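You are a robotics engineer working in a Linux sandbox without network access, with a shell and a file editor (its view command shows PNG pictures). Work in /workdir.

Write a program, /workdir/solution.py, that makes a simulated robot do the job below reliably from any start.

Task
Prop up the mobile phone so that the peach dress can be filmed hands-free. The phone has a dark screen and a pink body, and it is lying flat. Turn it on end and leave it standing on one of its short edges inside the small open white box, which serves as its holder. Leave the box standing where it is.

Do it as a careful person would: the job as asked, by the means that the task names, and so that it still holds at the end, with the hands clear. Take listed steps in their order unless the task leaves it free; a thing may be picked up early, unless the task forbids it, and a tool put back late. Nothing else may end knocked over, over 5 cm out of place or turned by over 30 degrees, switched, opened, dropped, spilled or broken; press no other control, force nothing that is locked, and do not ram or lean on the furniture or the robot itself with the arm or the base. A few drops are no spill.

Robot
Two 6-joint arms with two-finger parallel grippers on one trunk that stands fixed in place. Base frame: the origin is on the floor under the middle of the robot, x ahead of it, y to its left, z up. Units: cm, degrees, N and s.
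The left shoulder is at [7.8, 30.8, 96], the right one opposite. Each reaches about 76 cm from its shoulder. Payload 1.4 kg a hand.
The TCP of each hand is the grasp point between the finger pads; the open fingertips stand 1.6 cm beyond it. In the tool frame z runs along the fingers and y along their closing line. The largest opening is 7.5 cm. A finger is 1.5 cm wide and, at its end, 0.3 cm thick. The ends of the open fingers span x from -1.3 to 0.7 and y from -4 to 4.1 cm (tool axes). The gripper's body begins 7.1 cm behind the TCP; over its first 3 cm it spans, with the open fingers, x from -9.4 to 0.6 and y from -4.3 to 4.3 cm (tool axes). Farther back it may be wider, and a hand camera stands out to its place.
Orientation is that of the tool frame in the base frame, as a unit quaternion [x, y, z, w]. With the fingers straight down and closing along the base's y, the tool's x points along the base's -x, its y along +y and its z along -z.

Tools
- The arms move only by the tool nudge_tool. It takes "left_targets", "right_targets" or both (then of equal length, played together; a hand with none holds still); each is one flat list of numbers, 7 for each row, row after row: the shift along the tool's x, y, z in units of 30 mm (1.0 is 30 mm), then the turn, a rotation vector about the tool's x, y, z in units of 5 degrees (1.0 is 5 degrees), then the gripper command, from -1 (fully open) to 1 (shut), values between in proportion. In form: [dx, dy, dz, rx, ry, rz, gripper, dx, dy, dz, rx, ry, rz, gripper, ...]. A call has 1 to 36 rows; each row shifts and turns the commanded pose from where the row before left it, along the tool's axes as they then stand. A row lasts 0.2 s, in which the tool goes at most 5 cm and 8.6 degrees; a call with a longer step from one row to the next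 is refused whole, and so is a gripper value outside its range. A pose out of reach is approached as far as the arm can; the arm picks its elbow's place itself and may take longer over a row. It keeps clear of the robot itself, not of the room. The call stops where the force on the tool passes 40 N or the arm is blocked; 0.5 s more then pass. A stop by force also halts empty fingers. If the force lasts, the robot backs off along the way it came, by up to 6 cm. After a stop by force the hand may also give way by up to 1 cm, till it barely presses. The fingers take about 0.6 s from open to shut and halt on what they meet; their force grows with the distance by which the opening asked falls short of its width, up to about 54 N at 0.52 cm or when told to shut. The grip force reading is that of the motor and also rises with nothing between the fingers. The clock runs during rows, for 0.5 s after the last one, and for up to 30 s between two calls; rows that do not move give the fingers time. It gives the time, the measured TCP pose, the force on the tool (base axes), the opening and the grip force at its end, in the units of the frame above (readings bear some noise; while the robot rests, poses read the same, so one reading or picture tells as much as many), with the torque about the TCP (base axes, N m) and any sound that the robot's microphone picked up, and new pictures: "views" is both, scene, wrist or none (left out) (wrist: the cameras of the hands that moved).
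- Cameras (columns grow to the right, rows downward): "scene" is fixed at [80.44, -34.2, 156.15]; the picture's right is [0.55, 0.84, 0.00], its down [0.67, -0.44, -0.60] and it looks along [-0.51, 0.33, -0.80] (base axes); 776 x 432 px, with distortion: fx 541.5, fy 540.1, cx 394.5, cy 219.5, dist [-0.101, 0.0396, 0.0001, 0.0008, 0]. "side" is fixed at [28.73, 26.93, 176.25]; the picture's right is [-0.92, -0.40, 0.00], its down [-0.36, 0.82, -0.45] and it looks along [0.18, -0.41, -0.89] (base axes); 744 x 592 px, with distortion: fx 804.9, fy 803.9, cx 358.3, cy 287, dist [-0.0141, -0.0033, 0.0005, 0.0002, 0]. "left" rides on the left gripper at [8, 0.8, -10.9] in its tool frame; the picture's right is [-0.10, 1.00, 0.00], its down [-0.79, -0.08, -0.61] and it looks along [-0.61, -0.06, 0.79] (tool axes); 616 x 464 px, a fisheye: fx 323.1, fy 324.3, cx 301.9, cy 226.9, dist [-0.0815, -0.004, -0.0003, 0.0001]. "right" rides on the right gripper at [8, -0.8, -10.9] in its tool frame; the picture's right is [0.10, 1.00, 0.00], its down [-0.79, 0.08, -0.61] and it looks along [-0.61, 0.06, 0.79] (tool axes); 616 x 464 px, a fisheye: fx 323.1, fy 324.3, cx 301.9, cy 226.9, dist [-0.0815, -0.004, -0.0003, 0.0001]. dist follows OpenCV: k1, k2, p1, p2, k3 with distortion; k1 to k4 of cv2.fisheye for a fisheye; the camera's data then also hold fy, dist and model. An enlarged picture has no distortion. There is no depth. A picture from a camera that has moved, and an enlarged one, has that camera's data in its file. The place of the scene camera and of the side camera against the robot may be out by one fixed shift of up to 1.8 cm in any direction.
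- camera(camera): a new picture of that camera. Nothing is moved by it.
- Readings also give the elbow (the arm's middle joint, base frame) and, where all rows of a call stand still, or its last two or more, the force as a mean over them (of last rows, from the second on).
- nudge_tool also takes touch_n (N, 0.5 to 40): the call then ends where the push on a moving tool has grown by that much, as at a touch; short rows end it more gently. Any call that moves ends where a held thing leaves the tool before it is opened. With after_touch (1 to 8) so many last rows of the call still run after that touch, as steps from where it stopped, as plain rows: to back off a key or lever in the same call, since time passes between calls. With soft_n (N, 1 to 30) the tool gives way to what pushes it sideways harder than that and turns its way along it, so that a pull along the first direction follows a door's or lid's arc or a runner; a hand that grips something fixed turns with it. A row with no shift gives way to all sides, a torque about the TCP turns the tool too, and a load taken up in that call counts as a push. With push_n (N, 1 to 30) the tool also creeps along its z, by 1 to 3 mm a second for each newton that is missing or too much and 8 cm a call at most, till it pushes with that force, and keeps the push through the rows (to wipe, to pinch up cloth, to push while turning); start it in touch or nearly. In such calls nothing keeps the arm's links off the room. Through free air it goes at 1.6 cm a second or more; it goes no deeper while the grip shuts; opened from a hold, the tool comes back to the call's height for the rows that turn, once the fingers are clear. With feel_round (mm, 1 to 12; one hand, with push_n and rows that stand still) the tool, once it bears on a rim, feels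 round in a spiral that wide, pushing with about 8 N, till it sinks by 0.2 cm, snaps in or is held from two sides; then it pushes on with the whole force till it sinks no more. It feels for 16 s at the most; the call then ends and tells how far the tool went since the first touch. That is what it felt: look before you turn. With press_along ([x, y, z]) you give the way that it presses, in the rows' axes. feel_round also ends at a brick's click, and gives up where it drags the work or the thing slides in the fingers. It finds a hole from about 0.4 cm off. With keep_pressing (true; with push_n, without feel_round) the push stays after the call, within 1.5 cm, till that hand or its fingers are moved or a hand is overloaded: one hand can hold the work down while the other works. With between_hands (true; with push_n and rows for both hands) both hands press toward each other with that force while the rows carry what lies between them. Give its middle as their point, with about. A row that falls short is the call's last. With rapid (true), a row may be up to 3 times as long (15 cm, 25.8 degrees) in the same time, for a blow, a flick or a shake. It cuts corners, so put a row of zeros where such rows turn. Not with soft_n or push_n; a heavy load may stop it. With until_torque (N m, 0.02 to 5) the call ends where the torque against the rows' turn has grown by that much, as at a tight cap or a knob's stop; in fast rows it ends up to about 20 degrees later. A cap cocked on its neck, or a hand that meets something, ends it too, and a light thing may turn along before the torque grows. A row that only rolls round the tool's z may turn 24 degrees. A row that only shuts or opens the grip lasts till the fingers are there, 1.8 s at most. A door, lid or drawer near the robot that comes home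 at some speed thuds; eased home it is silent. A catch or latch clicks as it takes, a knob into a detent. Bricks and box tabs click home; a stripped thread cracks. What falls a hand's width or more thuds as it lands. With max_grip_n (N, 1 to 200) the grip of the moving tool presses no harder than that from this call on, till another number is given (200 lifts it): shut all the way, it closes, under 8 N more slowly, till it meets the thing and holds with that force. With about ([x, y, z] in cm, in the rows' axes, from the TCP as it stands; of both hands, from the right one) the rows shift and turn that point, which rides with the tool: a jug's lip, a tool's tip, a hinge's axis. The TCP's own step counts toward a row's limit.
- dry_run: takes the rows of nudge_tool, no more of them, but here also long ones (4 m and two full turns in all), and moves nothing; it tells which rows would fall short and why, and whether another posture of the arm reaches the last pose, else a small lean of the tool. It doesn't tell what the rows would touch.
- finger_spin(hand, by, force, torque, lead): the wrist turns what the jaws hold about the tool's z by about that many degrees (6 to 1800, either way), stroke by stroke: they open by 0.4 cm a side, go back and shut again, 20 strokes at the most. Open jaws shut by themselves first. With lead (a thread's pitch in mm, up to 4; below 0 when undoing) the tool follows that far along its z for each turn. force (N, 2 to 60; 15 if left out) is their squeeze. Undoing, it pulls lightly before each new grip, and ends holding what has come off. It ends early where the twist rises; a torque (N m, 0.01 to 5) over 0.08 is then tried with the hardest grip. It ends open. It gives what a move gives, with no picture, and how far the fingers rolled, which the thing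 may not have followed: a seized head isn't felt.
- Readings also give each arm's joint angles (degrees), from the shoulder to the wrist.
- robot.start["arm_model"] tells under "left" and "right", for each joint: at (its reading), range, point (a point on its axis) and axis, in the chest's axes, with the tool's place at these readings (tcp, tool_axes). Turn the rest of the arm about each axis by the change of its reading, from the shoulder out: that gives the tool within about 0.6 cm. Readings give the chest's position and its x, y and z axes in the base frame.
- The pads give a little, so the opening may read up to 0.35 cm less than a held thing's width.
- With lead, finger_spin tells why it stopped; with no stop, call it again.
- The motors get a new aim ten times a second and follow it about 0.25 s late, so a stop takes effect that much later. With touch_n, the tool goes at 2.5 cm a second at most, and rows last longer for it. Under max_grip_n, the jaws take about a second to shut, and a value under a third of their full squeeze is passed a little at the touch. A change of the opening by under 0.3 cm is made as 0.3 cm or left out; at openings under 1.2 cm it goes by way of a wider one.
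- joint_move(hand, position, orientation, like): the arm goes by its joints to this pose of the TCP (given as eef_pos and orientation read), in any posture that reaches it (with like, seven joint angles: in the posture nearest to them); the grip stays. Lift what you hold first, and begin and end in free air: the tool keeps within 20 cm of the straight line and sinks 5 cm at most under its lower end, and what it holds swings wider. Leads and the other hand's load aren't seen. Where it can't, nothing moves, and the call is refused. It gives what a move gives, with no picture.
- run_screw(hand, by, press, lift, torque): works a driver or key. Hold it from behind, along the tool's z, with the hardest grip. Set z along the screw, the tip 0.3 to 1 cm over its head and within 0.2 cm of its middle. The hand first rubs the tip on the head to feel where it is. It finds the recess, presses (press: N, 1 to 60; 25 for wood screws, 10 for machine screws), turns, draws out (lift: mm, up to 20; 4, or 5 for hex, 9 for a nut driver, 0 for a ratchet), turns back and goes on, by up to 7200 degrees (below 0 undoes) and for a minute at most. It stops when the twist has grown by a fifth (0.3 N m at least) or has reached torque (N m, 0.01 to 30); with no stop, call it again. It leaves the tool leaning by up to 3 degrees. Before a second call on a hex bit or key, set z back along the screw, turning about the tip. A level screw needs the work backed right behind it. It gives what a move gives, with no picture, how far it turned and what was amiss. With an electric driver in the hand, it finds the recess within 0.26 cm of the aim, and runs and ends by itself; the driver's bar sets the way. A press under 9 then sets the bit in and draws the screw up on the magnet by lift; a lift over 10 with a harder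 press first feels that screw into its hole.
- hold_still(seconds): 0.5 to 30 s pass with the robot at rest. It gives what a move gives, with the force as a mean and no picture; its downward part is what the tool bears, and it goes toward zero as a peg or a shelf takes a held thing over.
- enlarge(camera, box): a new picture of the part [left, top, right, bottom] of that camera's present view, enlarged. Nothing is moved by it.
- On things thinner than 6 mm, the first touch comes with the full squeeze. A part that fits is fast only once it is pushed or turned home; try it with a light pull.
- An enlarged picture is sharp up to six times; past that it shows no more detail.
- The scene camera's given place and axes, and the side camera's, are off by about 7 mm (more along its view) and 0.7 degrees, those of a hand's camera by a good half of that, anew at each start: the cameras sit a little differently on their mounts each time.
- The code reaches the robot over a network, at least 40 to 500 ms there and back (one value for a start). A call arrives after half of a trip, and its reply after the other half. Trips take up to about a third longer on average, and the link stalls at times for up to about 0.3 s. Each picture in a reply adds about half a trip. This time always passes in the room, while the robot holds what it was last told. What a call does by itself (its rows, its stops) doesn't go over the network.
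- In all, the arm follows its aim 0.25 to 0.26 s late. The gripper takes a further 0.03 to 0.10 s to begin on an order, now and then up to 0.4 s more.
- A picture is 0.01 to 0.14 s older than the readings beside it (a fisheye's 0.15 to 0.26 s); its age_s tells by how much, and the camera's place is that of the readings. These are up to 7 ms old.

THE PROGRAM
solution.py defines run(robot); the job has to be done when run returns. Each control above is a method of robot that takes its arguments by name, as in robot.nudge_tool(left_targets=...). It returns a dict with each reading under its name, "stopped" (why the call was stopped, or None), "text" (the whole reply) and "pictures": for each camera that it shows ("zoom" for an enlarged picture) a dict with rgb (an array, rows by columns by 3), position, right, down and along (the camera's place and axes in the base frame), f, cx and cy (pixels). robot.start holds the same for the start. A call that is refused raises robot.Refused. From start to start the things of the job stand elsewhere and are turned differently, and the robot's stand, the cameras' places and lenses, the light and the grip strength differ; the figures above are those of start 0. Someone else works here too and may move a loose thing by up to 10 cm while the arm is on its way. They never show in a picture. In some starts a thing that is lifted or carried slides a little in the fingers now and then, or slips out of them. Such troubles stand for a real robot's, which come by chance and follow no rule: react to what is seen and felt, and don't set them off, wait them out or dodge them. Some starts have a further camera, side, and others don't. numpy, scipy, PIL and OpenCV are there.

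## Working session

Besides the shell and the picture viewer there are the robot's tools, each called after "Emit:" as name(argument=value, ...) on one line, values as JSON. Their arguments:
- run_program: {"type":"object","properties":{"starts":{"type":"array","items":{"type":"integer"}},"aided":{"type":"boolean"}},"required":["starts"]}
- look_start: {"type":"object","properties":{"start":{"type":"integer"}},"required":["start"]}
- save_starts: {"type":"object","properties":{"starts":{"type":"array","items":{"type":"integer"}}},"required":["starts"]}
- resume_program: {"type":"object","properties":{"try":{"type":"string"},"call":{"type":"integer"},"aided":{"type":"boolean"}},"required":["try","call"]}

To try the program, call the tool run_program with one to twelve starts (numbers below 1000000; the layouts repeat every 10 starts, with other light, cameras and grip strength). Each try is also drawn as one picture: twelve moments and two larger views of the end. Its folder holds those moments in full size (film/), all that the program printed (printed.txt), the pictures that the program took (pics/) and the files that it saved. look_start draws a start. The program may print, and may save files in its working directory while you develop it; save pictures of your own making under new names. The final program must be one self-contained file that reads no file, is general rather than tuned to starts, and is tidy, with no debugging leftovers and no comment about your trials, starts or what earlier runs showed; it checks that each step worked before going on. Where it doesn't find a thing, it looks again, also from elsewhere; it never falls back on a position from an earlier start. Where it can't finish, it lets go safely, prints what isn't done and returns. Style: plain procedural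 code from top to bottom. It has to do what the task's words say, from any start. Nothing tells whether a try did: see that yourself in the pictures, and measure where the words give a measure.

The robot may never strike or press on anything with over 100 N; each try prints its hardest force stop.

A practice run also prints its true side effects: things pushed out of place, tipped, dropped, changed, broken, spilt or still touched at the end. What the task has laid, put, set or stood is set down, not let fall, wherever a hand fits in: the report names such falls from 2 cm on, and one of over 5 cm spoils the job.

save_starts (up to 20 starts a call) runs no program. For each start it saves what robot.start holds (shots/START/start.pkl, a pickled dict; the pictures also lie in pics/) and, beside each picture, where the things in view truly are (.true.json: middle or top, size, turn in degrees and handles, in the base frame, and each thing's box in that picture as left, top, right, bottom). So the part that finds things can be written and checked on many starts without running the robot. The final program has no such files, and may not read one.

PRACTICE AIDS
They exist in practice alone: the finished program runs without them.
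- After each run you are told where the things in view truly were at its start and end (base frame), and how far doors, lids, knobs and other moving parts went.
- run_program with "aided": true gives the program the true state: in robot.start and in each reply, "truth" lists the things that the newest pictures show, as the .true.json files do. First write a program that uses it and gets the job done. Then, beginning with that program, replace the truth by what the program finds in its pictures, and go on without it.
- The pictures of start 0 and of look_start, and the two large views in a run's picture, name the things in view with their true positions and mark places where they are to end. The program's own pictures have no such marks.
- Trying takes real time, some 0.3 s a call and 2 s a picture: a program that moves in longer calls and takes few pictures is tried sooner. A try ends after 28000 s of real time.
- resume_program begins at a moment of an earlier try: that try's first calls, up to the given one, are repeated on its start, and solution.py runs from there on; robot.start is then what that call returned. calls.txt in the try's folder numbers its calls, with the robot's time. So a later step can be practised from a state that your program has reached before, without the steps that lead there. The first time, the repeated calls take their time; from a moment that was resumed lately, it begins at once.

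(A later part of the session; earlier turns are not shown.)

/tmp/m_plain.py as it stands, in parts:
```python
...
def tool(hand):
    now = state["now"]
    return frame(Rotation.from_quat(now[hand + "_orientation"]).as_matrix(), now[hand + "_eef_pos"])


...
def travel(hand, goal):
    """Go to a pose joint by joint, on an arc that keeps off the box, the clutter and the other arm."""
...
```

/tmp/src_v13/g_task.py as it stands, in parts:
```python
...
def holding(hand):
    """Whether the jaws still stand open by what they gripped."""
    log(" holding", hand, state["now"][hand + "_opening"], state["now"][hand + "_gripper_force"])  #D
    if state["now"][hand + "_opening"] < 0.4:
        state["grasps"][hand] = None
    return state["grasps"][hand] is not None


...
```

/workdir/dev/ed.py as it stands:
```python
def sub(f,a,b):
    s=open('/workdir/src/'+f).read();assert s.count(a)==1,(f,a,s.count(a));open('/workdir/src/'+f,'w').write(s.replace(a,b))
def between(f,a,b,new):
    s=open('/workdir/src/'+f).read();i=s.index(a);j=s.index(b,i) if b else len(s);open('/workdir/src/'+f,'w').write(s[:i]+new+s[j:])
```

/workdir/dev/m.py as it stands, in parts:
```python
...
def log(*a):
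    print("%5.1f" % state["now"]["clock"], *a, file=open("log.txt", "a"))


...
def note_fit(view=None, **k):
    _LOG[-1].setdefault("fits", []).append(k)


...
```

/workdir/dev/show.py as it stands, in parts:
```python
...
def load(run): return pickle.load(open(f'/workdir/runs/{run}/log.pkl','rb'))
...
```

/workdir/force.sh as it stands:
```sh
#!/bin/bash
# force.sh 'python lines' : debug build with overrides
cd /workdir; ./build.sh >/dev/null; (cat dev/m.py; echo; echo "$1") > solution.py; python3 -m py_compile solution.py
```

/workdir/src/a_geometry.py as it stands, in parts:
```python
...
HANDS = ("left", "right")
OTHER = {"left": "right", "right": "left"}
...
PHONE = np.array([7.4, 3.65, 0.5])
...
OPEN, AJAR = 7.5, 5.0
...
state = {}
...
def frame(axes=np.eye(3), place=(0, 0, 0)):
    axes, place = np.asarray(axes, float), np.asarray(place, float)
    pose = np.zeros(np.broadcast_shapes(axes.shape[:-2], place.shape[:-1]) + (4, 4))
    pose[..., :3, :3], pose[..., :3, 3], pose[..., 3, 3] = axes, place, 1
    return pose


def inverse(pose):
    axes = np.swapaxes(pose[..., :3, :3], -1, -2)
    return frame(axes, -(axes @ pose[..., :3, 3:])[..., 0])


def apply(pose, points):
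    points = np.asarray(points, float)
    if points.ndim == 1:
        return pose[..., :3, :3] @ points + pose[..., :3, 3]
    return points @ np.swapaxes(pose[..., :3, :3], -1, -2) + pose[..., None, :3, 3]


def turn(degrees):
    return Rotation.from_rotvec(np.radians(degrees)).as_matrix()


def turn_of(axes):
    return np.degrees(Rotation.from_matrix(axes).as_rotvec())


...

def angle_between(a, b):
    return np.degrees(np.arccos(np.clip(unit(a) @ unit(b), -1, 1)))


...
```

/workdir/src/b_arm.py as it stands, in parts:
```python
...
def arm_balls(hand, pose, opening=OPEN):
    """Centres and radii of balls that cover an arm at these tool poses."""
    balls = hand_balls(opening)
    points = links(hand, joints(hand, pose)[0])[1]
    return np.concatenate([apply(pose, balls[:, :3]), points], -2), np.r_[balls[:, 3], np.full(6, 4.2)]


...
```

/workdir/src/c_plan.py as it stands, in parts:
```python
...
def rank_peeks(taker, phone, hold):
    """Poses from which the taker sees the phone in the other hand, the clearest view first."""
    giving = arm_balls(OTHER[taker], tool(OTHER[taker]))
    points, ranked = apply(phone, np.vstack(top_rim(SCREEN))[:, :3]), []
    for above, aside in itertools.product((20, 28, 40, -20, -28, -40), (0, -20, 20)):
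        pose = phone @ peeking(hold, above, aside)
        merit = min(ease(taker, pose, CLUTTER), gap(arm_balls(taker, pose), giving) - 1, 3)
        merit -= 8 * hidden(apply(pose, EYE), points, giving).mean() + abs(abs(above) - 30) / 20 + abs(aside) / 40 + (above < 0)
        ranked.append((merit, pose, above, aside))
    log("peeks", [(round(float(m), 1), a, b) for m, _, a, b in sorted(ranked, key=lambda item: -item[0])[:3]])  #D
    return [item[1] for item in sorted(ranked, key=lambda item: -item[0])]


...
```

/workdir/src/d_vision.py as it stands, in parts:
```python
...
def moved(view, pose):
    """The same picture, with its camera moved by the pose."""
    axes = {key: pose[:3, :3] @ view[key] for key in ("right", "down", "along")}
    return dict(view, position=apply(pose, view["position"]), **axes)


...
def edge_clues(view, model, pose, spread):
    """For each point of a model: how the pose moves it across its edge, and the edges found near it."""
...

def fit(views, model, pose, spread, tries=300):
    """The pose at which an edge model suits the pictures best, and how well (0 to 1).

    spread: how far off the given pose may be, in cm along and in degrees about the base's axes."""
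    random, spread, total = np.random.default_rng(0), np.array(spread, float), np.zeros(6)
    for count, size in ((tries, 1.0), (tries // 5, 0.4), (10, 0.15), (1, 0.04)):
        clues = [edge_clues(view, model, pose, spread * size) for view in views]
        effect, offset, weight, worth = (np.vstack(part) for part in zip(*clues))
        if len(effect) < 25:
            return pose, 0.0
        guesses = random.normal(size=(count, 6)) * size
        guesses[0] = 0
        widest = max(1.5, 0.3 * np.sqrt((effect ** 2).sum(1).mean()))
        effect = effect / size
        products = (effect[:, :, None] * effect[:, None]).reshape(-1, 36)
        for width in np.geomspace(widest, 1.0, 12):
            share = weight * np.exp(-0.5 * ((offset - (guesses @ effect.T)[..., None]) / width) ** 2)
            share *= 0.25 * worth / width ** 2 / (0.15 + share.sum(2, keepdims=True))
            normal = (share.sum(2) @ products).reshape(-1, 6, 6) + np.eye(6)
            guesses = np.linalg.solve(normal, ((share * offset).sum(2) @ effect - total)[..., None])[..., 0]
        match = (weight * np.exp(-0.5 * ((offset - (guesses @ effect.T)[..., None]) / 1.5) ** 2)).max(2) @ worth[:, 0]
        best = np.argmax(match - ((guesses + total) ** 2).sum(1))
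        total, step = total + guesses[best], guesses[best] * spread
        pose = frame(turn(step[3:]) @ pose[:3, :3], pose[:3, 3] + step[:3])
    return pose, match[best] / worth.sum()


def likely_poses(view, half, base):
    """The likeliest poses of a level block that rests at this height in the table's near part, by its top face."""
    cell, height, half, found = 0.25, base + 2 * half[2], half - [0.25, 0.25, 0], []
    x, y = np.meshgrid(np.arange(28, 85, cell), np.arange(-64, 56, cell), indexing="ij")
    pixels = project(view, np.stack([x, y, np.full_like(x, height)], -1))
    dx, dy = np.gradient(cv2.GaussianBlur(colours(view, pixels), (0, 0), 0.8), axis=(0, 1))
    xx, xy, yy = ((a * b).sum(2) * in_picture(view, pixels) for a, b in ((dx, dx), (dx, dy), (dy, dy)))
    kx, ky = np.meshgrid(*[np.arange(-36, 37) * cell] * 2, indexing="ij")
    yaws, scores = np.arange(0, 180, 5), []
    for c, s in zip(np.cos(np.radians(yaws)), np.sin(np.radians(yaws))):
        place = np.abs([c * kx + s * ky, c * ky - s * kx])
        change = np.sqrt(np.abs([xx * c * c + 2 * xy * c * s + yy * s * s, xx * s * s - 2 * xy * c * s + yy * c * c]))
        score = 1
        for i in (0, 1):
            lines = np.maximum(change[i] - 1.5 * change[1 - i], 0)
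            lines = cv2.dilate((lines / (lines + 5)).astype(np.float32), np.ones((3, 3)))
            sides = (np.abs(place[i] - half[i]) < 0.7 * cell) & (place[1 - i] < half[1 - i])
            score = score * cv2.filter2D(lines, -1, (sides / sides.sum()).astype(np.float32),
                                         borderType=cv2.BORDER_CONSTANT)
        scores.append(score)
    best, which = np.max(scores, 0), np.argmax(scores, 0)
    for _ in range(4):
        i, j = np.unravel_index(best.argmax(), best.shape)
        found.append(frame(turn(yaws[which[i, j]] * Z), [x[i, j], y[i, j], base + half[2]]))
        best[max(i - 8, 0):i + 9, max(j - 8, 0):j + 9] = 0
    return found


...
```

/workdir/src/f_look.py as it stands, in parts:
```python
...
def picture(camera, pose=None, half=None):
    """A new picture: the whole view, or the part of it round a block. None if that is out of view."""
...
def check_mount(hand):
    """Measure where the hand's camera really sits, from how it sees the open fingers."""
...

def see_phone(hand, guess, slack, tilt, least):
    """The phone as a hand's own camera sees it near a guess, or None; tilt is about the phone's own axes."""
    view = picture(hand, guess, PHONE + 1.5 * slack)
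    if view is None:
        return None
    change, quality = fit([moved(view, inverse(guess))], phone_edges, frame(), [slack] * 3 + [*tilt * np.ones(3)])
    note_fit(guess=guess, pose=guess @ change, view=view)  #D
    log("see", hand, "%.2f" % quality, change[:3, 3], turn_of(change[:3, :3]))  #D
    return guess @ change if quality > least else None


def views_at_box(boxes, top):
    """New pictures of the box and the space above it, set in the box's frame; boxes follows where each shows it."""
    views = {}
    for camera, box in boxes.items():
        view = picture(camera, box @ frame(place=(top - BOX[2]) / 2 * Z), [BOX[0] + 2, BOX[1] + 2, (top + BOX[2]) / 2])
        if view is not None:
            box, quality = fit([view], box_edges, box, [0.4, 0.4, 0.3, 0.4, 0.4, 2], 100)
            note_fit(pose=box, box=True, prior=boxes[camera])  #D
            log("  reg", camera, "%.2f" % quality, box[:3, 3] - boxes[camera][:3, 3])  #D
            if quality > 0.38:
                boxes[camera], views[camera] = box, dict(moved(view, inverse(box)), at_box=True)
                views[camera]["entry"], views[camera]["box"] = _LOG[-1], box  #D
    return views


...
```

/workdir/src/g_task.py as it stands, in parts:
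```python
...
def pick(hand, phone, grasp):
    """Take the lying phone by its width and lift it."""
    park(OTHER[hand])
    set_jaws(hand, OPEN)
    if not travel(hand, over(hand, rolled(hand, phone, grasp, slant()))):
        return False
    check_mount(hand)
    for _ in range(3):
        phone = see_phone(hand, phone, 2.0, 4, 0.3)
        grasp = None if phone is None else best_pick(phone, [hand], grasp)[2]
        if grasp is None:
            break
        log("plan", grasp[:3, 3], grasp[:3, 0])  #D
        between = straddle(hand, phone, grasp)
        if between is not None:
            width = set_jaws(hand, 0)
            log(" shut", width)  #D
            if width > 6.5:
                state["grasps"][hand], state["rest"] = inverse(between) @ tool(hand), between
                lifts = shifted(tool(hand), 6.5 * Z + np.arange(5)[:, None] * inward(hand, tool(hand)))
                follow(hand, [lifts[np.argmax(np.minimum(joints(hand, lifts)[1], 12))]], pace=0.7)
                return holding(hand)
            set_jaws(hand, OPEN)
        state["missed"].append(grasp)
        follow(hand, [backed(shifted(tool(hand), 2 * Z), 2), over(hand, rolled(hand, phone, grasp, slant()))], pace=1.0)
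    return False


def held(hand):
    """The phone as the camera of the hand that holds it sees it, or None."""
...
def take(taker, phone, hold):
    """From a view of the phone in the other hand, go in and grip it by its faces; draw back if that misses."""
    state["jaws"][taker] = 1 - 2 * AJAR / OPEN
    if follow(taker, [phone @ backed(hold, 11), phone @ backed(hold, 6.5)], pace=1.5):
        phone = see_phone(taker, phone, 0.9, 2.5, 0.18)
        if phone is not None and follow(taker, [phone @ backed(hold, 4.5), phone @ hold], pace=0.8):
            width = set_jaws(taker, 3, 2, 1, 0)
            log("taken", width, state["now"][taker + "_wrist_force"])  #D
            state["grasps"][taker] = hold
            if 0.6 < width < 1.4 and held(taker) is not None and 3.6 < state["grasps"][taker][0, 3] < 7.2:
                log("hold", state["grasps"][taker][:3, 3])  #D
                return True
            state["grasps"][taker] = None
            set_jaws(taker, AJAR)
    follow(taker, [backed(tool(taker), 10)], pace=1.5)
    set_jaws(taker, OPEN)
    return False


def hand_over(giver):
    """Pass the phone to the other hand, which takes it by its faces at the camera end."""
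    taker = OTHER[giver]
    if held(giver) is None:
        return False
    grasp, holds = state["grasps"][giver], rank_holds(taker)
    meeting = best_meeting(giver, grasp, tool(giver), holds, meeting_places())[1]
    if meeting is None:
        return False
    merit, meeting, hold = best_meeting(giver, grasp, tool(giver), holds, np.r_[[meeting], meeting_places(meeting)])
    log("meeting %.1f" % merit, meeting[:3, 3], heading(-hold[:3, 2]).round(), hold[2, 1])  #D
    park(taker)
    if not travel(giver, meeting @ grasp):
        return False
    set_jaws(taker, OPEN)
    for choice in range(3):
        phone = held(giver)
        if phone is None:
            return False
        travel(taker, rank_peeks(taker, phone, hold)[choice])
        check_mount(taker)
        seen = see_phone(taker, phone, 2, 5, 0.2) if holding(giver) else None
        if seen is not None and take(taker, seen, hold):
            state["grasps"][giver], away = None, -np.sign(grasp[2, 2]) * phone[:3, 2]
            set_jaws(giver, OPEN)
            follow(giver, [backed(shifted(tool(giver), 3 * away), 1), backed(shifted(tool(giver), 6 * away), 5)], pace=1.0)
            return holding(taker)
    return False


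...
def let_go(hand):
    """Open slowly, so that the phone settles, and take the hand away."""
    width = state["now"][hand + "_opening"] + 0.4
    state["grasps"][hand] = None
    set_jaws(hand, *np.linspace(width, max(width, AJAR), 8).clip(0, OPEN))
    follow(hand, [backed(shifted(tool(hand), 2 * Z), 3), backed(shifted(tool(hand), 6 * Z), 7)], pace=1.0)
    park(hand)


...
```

```bash
cd /workdir/dev && python3 - <<'E'
from ed import *
between('d_vision.py','def fit(','def likely_poses','''def settle(views, model, pose, spread, total, tries, scope):
    """(score, pose, quality) of the best fit within this scope of a start; both are in units of the spread."""
    random, spread = np.random.default_rng(0), np.array(spread, float)
    step = total * spread
    for count, size in ((tries, scope), (max(tries // 5, 20), 0.4), (10, 0.15), (1, 0.04)):
        pose = nudged(pose, step)
        clues = [edge_clues(view, model, pose, spread * size) for view in views]
        effect, offset, weight, worth = (np.vstack(part) for part in zip(*clues))
        if len(effect) < 25:
            return -np.inf, pose, 0.0
        guesses = random.normal(size=(count, 6)) * size
        guesses[0] = 0
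        widest = max(1.5, 0.3 * np.sqrt((effect ** 2).sum(1).mean()))
        effect = effect / size
        products = (effect[:, :, None] * effect[:, None]).reshape(-1, 36)
        for width in np.geomspace(widest, 1.0, 12):
            share = weight * np.exp(-0.5 * ((offset - (guesses @ effect.T)[..., None]) / width) ** 2)
            share *= 0.25 * worth / width ** 2 / (0.15 + share.sum(2, keepdims=True))
            normal = (share.sum(2) @ products).reshape(-1, 6, 6) + np.eye(6)
            guesses = np.linalg.solve(normal, ((share * offset).sum(2) @ effect - total)[..., None])[..., 0]
        match = (weight * np.exp(-0.5 * ((offset - (guesses @ effect.T)[..., None]) / 1.5) ** 2)).max(2) @ worth[:, 0]
        scores = match - ((guesses + total) ** 2).sum(1)
        best = scores.argmax()
        total, step = total + guesses[best], guesses[best] * spread
    return scores[best], nudged(pose, step), match[best] / worth.sum()


def fit(views, model, pose, spread, tries=300):
    """The pose at which an edge model suits the pictures best, and how well (0 to 1).

    spread: how far off the given pose may be, in cm along and in degrees about the pictures' frame's axes."""
    return settle(views, model, pose, spread, np.zeros(6), tries, 1.0)[1:]


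def fit_widely(views, model, pose, spread):
    """The same from many starts, for a pose that may be off by a good part of the thing's size."""
    starts = np.random.default_rng(0).normal(size=(36, 6)) * [1, 0.6, 1, 0.5, 0.8, 0.6]
    starts[0] = 0
    return max((settle(views, model, pose, spread, start, 60, 0.5) for start in starts), key=first)[1:]


''')
sub('a_geometry.py','def angle_between','''def nudged(pose, step):
    """The pose shifted by the step's first half and turned on the spot by its second."""
    return frame(turn(step[3:]) @ pose[:3, :3], pose[:3, 3] + step[:3])


def first(items):
    return items[0]


def angle_between''')
between('f_look.py','def see_phone','def views_at_box','''def see_phone(hand, guess, slack, tilt, least, method=fit):
    """The phone as a hand's camera sees it near a guess, or None; slack and tilt go by the phone's own axes."""
    spread = np.r_[slack * np.ones(3), tilt * np.ones(3)]
    view = picture(hand, guess, PHONE + 1.5 * spread[:3])
    if view is None:
        return None
    view = dict(moved(view, inverse(guess)), grasp=state["grasps"][OTHER[hand]])
    change, quality = method([view], phone_edges, frame(), spread)
    note_fit(guess=guess, pose=guess @ change, view=view)  #D
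    log("see", hand, "%.2f" % quality, change[:3, 3], turn_of(change[:3, :3]))  #D
    return guess @ change if quality > least else None


''')
sub('c_plan.py','giving = arm_balls(OTHER[taker], tool(OTHER[taker]))','giving = arm_balls(OTHER[taker], phone @ state["grasps"][OTHER[taker]])')
sub('g_task.py','see_phone(taker, phone, 0.9, 2.5, 0.18)','see_phone(taker, phone, (1.5, 0.9, 0.9), 2.5, 0.2)')
sub('g_task.py','see_phone(hand, phone, 2.0, 4, 0.3)','see_phone(hand, phone, 2.2, 4, 0.3, fit_widely)')
between('g_task.py','    for choice in range(3):','            state["grasps"][giver], away','''    offset = frame()
    for choice in range(4):
        phone = held(giver)
        if phone is None:
            return False
        guess = offset @ phone
        travel(taker, rank_peeks(taker, guess, hold)[choice])
        check_mount(taker)
        seen = see_phone(taker, guess, 2.5, 7, 0.26, fit_widely) if holding(giver) else None
        if seen is None:
            continue
        offset = seen @ inverse(phone)
        if np.linalg.norm(seen[:3, 3] - guess[:3, 3]) < 2 and take(taker, seen, hold):
''')
sub('g_task.py','''    """Pass the phone to the other hand, which takes it by its faces at the camera end."""''','''    """Pass the phone to the other hand, which takes it by its faces at the camera end.

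    The two arms read their poses differently, so the taker looks till it sees the phone where it expects it."""''')
sub('g_task.py','''    """Open slowly, so that the phone settles, and take the hand away."""''','''    """Open slowly, so that the phone settles, and less wide than the box's mouth; then take the hand away."""''')
sub('g_task.py','np.linspace(width, max(width, AJAR), 8)','np.linspace(width, max(width, 3.3), 5)')
E
cd ..; grep -n "first" src/*.py | grep -v "^src/d_\|\"\"\"" | cut -c1-150; grep -n "key=lambda" src/*.py | cut -c1-170
```

```text
src/a_geometry.py:92:def first(items):
src/b_arm.py:78:def gap(first, second):
src/b_arm.py:79:    distance = np.linalg.norm(first[0][..., :, None, :] - second[0][..., None, :, :], axis=-1)
src/b_arm.py:80:    return (distance - first[1][:, None] - second[1]).min((-1, -2))
src/e_motion.py:25:    for first in range(0, len(rows), 36):
src/e_motion.py:26:        reply = call("nudge_tool", **{hand + "_targets": np.ravel(rows[first:first + 36]).tolist()}, **options)
src/e_motion.py:62:    first, last = joints(hand, start)[0], joints(hand, goal)[0]
src/e_motion.py:63:    sweep = links(hand, first + np.linspace(0, 1, 21)[:, None] * (last - first))[0]
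src/e_motion.py:68:    direct = links(hand, first + share[:, None] * (last - first))[0]
src/c_plan.py:72:    ranked = sorted(((hold, *best_put(hand, hold)) for hold in holds), key=lambda item: -item[1])
src/c_plan.py:129:    log("peeks", [(round(float(m), 1), a, b) for m, _, a, b in sorted(ranked, key=lambda item: -item[0])[:3]])  #D
src/c_plan.py:130:    return [item[1] for item in sorted(ranked, key=lambda item: -item[0])]
src/e_motion.py:76:    merit, rise, pull, poses = max(arcs, key=lambda arc: arc[0])
src/f_look.py:161:                              for facing in (0, 180) for lean in (-9, 9)), key=lambda item: item[1])
src/f_look.py:210:    _, phone, camera = max(found, key=lambda item: item[0])
src/g_task.py:9:    near, far = sorted((finger[finger[:, 2].argmin()] - 0.45 * Z for finger in tips), key=lambda tip: tip[1])
```

```bash
cd /workdir/dev && python3 - <<'E'
from ed import *
sub('a_geometry.py','''def first(items):
    return items[0]


''','')
sub('d_vision.py','''    return max((settle(views, model, pose, spread, start, 60, 0.5) for start in starts), key=first)[1:]
''','''    found = [settle(views, model, pose, spread, start, 60, 0.5) for start in starts]
    return max(found, key=lambda item: item[0])[1:]
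''')
E
cd ..; ./build.sh; cd dev; cat > peekb3.py <<'E'
from show import *
import time
D=pickle.load(open('/tmp/peek.pkl','rb'));G={**pickle.load(open('/tmp/gt0.pkl','rb')),**pickle.load(open('/tmp/gt1.pkl','rb'))}
r=np.random.default_rng(1);real=[];pert=[];t=time.time()
for i,d in enumerate(D):
    if i in (49,59): continue
    gt=d['guess']@G[i][0]
    for k in range(2):
        g=d['guess'] if k==0 else gt@frame(turn(r.normal(size=3)*5),r.normal(size=3)*[2.2,1.2,2])
        p,q=fit_widely([dict(moved(d['view'],inverse(g)),grasp=d['grasp'])],phone_edges,frame(),[2.5]*3+[7]*3)
        (pert if k else real).append((np.linalg.norm(apply(g@p,5*X)-apply(gt,5*X)),q,i))
A=np.array(real+pert);ok=A[:,0]<1
print('real bad',[(i,round(float(e),1),round(float(q),2)) for e,q,i in real if e>1],'pert bad',[(i,round(float(e),1),round(float(q),2)) for e,q,i in pert if e>1],'q ok',np.sort(A[ok,1]).round(2)[:5],'t %.2f'%((time.time()-t)/len(A)),flush=True)
E
cat > takeb.py <<'E'
# the edge-on look before the take: does it hold still, and does it mend an error along the phone?
from show import *
import glob
R=[]
for f in sorted(glob.glob('/workdir/runs/017*/log.pkl')+glob.glob('/workdir/runs/02[1-3]*/log.pkl')):
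    L=pickle.load(open(f,'rb'))
    for a,e,nx in zip(L,L[1:],L[2:]):
        c=e['cam']
        if c in HANDS and a['cam']==c==nx['cam'] and a.get('fits') and e.get('fits') and e['grasps'][c] is None and nx['grasps'][c] is not None and e['grasps'][OTHER[c]] is not None:
            g,old=e['fits'][0]['guess'],e['fits'][0]['pose'];v=dict(e['pic'],rgb=e['pic']['rgb']*e['gains']);row=[]
            for dx in (0,-2,2):
                gg=g@frame(place=dx*X);p,q=fit([dict(moved(v,inverse(gg)),grasp=e['grasps'][OTHER[c]])],phone_edges,frame(),[1.5,.9,.9,2.5,2.5,2.5])
                row+=[*apply(inverse(old)@gg@p,5*X)-5*X,q]
            row=np.array(row);print(f.split('/')[-2],e['n'],row[:4],row[[4,7]],row[[8,11]])
E
export OMP_NUM_THREADS=1; python3 peekb3.py > /tmp/g0.txt & python3 takeb.py; wait; cat /tmp/g0.txt
```

```text
1183 /workdir/final.py
017_start24 23 [ 0.15 -0.06 -0.02  0.52] [-2.18  0.29] [1.06 0.42]
017_start31 21 [ 0.   -0.01 -0.    0.42] [-0.99  0.41] [0.02 0.42]
017_start33 23 [-0.01  0.05  0.01  0.43] [-1.43  0.4 ] [2.12 0.41]
017_start34 26 [ 0.01 -0.01 -0.    0.45] [-1.98  0.27] [1.13 0.41]
017_start35 22 [-0.    0.08  0.02  0.47] [-1.57  0.39] [1.38 0.35]
017_start36 39 [ 0.02  0.01 -0.    0.36] [-0.15  0.36] [1.   0.37]
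017_start37 45 [-0.03  0.05  0.01  0.34] [-0.96  0.32] [1.86 0.33]
017_start38 22 [-0.88  0.44  0.16  0.44] [-1.05  0.44] [1.51 0.4 ]
017_start39 21 [-0.   0.   0.   0.5] [-0.32  0.47] [2.38 0.37]
017_start40 21 [ 0.57  0.03 -0.06  0.31] [-0.31  0.31] [0.88 0.31]
017_start41 24 [ 0.01 -0.03 -0.    0.38] [-1.54  0.36] [0.03 0.38]
017_start42 24 [-0.01  0.    0.    0.43] [-1.38  0.35] [2.09 0.33]
021_start43 23 [-0.   -0.07  0.01  0.38] [-1.55  0.39] [2.56 0.39]
021_start44 52 [ 0.   -0.01  0.    0.46] [-2.31  0.33] [1.3  0.38]
021_start45 23 [-0.02  0.1   0.01  0.48] [-0.05  0.47] [2.9  0.41]
021_start46 21 [ 0.72 -0.07 -0.04  0.33] [-0.28  0.31] [1.08 0.33]
021_start47 22 [ 0.   -0.02 -0.    0.48] [-0.76  0.42] [1.69 0.48]
021_start48 21 [-1.27  0.02  0.    0.46] [-1.28  0.47] [1.03 0.4 ]
021_start49 22 [ 0.  -0.   0.   0.5] [-0.34  0.46] [2.32 0.35]
021_start50 22 [0.01 0.   0.   0.32] [-0.05  0.32] [1.15 0.33]
021_start51 21 [ 0.   -0.02  0.    0.45] [-1.26  0.4 ] [2.08 0.38]
021_start52 23 [-0.08  0.17  0.12  0.43] [-1.67  0.31] [-0.05  0.43]
022_start0 248 [ 0.01 -0.03 -0.    0.39] [-1.69  0.37] [1.13 0.38]
022_start13 37 [-0.39  0.05 -0.01  0.27] [-2.11  0.19] [2.33 0.25]
022_start14 22 [-0.   -0.01 -0.    0.42] [-1.71  0.41] [1.98 0.48]
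022_start16 29 [-0.01 -0.02 -0.    0.43] [-0.52  0.38] [2.77 0.28]
022_start4 22 [ 1.03 -0.21 -0.01  0.44] [-1.62  0.43] [2.36 0.48]
022_start6 27 [-0.22  0.02  0.    0.4 ] [-0.27  0.37] [2.44 0.3 ]
023_start0 21 [-0.3   0.17  0.02  0.43] [-1.93  0.44] [1.4  0.45]
023_start13 22 [-0.   -0.01  0.    0.36] [-1.97  0.22] [2.26 0.24]
023_start24 28 [ 0.17 -0.02  0.    0.36] [-1.41  0.34] [2.41 0.39]
023_start26 21 [-0.61 -0.33  0.04  0.45] [-2.53  0.47] [1.28 0.46]
023_start34 37 [0.16 0.75 0.05 0.35] [-1.4   0.21] [2.24 0.25]
023_start8 22 [ 0.43  0.03 -0.04  0.33] [-0.97  0.3 ] [1.08 0.34]
real bad [(42, 1.2, 0.27)] pert bad [(5, 3.5, 0.2), (30, 4.1, 0.22), (45, 7.5, 0.15)] q ok [0.29 0.3  0.31 0.31 0.32] t 1.11
```

```bash
cd /workdir/dev && python3 - <<'E'
from ed import *
sub('g_task.py','see_phone(taker, phone, (1.5, 0.9, 0.9), 2.5, 0.2)','see_phone(taker, phone, 0.9, 2.5, 0.2)')
sub('f_look.py','''    spread = np.r_[slack * np.ones(3), tilt * np.ones(3)]
    view = picture(hand, guess, PHONE + 1.5 * spread[:3])''','''    view = picture(hand, guess, PHONE + 1.5 * slack)''')
sub('f_look.py','frame(), spread)','frame(), [slack] * 3 + [*tilt * np.ones(3)])')
sub('f_look.py',"slack and tilt go by the phone's own axes","tilt is about the phone's own axes")
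E
cd ..; ./force.sh 'TILTS=(44,-44); ALONGS=(1,); LEANS=(-15,15)'
cat > brief.sh <<'E'
#!/bin/bash
# brief.sh RUNPREFIX : hand-over and failure lines of each try
for d in /workdir/runs/$1_*; do echo -n "${d##*_}: "; grep -v "TRUE\|still" $d/log.txt | awk '/ plan -?[0-9]/{printf "plan %s %s; ",$3,$4} /peeks/{p=1} p&&/ see /{printf "[%s] ",$4} /taken/{printf "w %s ",$3} / hold /{p=0; gsub(/[\[\]]/,""); printf "hold %s; ",$3} / put /{printf "put %s%s%s; ",$3,$4,$5} /stopped/{printf "STOP(%s) ",substr($0,15,60)} /FAILED/{p=0;printf "FAIL@%s %s; ",$1,$7" "$8" "$9} END{print ""}'; done
E
chmod +x brief.sh
```

```text
(no output)
```

Emit:
run_program(starts=[24,34,44,26], aided=true)

```text
start 24: the program ran to its end; ended at 153 s after 88 calls; force stops 0; side effects: none; picture: runs/025_start24/film.png
truly, at the start (base frame, cm): phone middle [59.0, 11.0, 84.6], turned -90.0 degrees; small gift box top [52.8, -6.4, 80.3], turned 109.0 degrees; small gift box middle [52.8, -6.4, 84.8], turned 109.0 degrees; record key middle [59.0, 5.2, 85.2], slid to -0.0 (shut 0.0, open 0.2); tape dispenser middle [57.0, -36.0, 83.6], turned -90.0 degrees; glasses case lid middle [59.0, 11.0, 83.5], turned to -0.0 degrees (shut 0.0, open 105.0); glasses case middle [59.0, 11.0, 81.0], turned -90.0 degrees
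truly, at the end (base frame, cm): phone middle [53.7, -7.1, 87.2], turned 109.0 degrees; small gift box top [52.9, -6.4, 80.3], turned 109.0 degrees; tape dispenser middle [57.0, -36.0, 83.6], turned -90.0 degrees; small gift box middle [52.9, -6.4, 84.8], turned 109.0 degrees; glasses case lid middle [58.8, 11.1, 83.5], turned to -0.0 degrees (shut 0.0, open 105.0)
truly, parts that move: record key slides from 0 (shut) to 2 (open) mm: -0 at the start, -0 to -0 on the way, -0 at the end; glasses case lid turns from 0 (shut) to 105 (open) degrees: -0 at the start, -0 to -0 on the way, -0 at the end; second bench drawer slides from 0 (shut) to 340 (open) mm: 0 at the start, 0 to 0 on the way, 0 at the end; third bench drawer slides from 0 (shut) to 340 (open) mm: -0 at the start, -0 to -0 on the way, -0 at the end
The phone stands in the box.

start 34: the program ran to its end; ended at 145 s after 88 calls; force stops 0; side effects: none; picture: runs/025_start34/film.png
truly, at the start (base frame, cm): phone middle [59.0, 11.0, 84.6], turned -90.0 degrees; small gift box top [52.8, -6.4, 80.3], turned 109.0 degrees; small gift box middle [52.8, -6.4, 84.8], turned 109.0 degrees; glasses case lid middle [59.0, 11.0, 83.5], turned to -0.0 degrees (shut 0.0, open 105.0); record key middle [59.0, 5.2, 85.2], slid to -0.0 (shut 0.0, open 0.2); glasses case middle [59.0, 11.0, 81.0], turned -90.0 degrees; tape dispenser middle [57.0, -36.0, 83.6], turned -90.0 degrees
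truly, at the end (base frame, cm): phone middle [52.8, -5.4, 87.2], turned -72.0 degrees; tape dispenser middle [57.0, -36.0, 83.6], turned -90.0 degrees; record key middle [53.8, -8.4, 82.3], slid to -0.0 (shut 0.0, open 0.2); small gift box middle [52.8, -6.4, 84.8], turned 109.0 degrees
truly, parts that move: glasses case lid turns from 0 (shut) to 105 (open) degrees: -0 at the start, -0 to -0 on the way, -0 at the end; record key slides from 0 (shut) to 2 (open) mm: -0 at the start, -0 to -0 on the way, -0 at the end; second bench drawer slides from 0 (shut) to 340 (open) mm: 0 at the start, 0 to 0 on the way, 0 at the end; third bench drawer slides from 0 (shut) to 340 (open) mm: -0 at the start, -0 to -0 on the way, -0 at the end
The phone stands in the box.

start 44: the program ran to its end; ended at 152 s after 89 calls; force stops 0; side effects: none; picture: runs/025_start44/film.png
truly, at the start (base frame, cm): phone middle [59.0, 11.0, 84.6], turned -90.0 degrees; small gift box top [52.8, -6.4, 80.3], turned 109.0 degrees; small gift box middle [52.8, -6.4, 84.8], turned 109.0 degrees; glasses case lid middle [59.0, 11.0, 83.5], turned to -0.0 degrees (shut 0.0, open 105.0); record key middle [59.0, 5.2, 85.2], slid to -0.0 (shut 0.0, open 0.2); glasses case middle [59.0, 11.0, 81.0], turned -90.0 degrees; tape dispenser middle [57.0, -36.0, 83.6], turned -90.0 degrees
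truly, at the end (base frame, cm): phone middle [53.7, -7.1, 87.2], turned 109.0 degrees; small gift box top [52.8, -6.4, 80.3], turned 109.0 degrees; tape dispenser middle [57.0, -36.0, 83.6], turned -90.0 degrees; small gift box middle [52.8, -6.4, 84.8], turned 109.0 degrees
truly, parts that move: glasses case lid turns from 0 (shut) to 105 (open) degrees: -0 at the start, -0 to -0 on the way, -0 at the end; record key slides from 0 (shut) to 2 (open) mm: -0 at the start, -0 to -0 on the way, -0 at the end; second bench drawer slides from 0 (shut) to 340 (open) mm: 0 at the start, 0 to 0 on the way, 0 at the end; third bench drawer slides from 0 (shut) to 340 (open) mm: -0 at the start, -0 to -0 on the way, -0 at the end
The phone stands in the box.

start 26: the program ran to its end; ended at 197 s after 138 calls; force stops 0; side effects: none; picture: runs/025_start26/film.png
truly, at the start (base frame, cm): phone middle [54.0, 1.0, 84.6], turned -90.0 degrees; small gift box top [49.1, -30.4, 80.3], turned 26.0 degrees; small gift box middle [49.1, -30.4, 84.8], turned 26.0 degrees; record key middle [54.0, -4.8, 85.2], slid to -0.0 (shut 0.0, open 0.2); tape dispenser middle [52.0, -46.0, 83.6], turned -90.0 degrees; glasses case lid middle [54.0, 1.0, 83.5], turned to -0.0 degrees (shut 0.0, open 105.0); glasses case middle [54.0, 1.0, 81.0], turned -90.0 degrees; polish dauber middle [72.0, -23.0, 83.7], turned -90.0 degrees; second bench drawer middle [60.8, 34.2, 67.3], slid to 0.0 (shut 0.0, open 34.0); third bench drawer middle [60.8, -16.3, 67.3], slid to -0.0 (shut 0.0, open 34.0)
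truly, at the end (base frame, cm): phone middle [48.5, -31.3, 87.2], turned 27.0 degrees; small gift box top [49.1, -30.4, 80.3], turned 27.0 degrees; small gift box middle [49.1, -30.4, 84.8], turned 27.0 degrees; tape dispenser middle [52.0, -46.0, 83.6], turned -90.0 degrees
truly, parts that move: record key slides from 0 (shut) to 2 (open) mm: -0 at the start, -0 to -0 on the way, -0 at the end; glasses case lid turns from 0 (shut) to 105 (open) degrees: -0 at the start, -0 to -0 on the way, -0 at the end; second bench drawer slides from 0 (shut) to 340 (open) mm: 0 at the start, 0 to 0 on the way, 0 at the end; third bench drawer slides from 0 (shut) to 340 (open) mm: -0 at the start, -0 to -0 on the way, -0 at the end
failed at 102
The phone stands in the box.
```

```bash
cd /workdir && ./brief.sh 025
```

```text
start24: plan -4.5 left; [0.35] [0.57] [0.35] [0.47] w 1.06 [0.42] hold 5.29; put 0.7(0,-15); 
start26: plan -3.2 left; [0.35] [0.50] [0.30] [0.46] w 1.06 [0.00] [0.00] [0.51] [0.27] [0.36] w 1.06 [0.00] [0.00] [0.50] [0.27] [0.35] w 1.06 [0.00] [0.00] FAIL@101.5 be passed to; [0.22] [0.45] [0.37] [0.45] w 1.06 [0.36] hold 5.59; put 2.6(180,15); 
start34: plan -4.2 left; [0.38] [0.33] [0.42] [0.37] w 1.05 [0.28] hold 5.51; put 2.5(180,-15); 
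start44: plan -4.6 left; [0.37] [0.55] [0.33] [0.52] w 1.05 [0.45] hold 5.22; put -0.0(0,-15); 
```

```bash
cd /workdir; ls; cat build.sh; cat force.sh; cat brief.sh; wc -l src/*
```

```text
__pycache__
brief.sh
build.sh
dev
final.py
force.sh
lg.sh
m_scene0.png
m_scene1.png
m_side0.png
m_side1.png
mkexp.sh
mksab.sh
pics
runs
shots
solution.py
src
start0
summ.py
v.png
#!/bin/bash
cd /workdir/src
cat [a-g]_*.py > /tmp/m_plain.py
grep -v '#D$' /tmp/m_plain.py > /workdir/final.py
cat /tmp/m_plain.py z_debug.py > /workdir/dev/m.py
if [ "$1" = final ]; then cp /workdir/final.py /workdir/solution.py; else cp /workdir/dev/m.py /workdir/solution.py; fi
python3 -m py_compile /workdir/solution.py /workdir/final.py && wc -l /workdir/final.py
#!/bin/bash
# force.sh 'python lines' : debug build with overrides
cd /workdir; ./build.sh >/dev/null; (cat dev/m.py; echo; echo "$1") > solution.py; python3 -m py_compile solution.py
#!/bin/bash
# brief.sh RUNPREFIX : hand-over and failure lines of each try
for d in /workdir/runs/$1_*; do echo -n "${d##*_}: "; grep -v "TRUE\|still" $d/log.txt | awk '/ plan -?[0-9]/{printf "plan %s %s; ",$3,$4} /peeks/{p=1} p&&/ see /{printf "[%s] ",$4} /taken/{printf "w %s ",$3} / hold /{p=0; gsub(/[\[\]]/,""); printf "hold %s; ",$3} / put /{printf "put %s%s%s; ",$3,$4,$5} /stopped/{printf "STOP(%s) ",substr($0,15,60)} /FAILED/{p=0;printf "FAIL@%s %s; ",$1,$7" "$8" "$9} END{print ""}'; done
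   99 src/a_geometry.py
  102 src/b_arm.py
  190 src/c_plan.py
  231 src/d_vision.py
   86 src/e_motion.py
  218 src/f_look.py
  288 src/g_task.py
   48 src/z_debug.py
 1262 total
```

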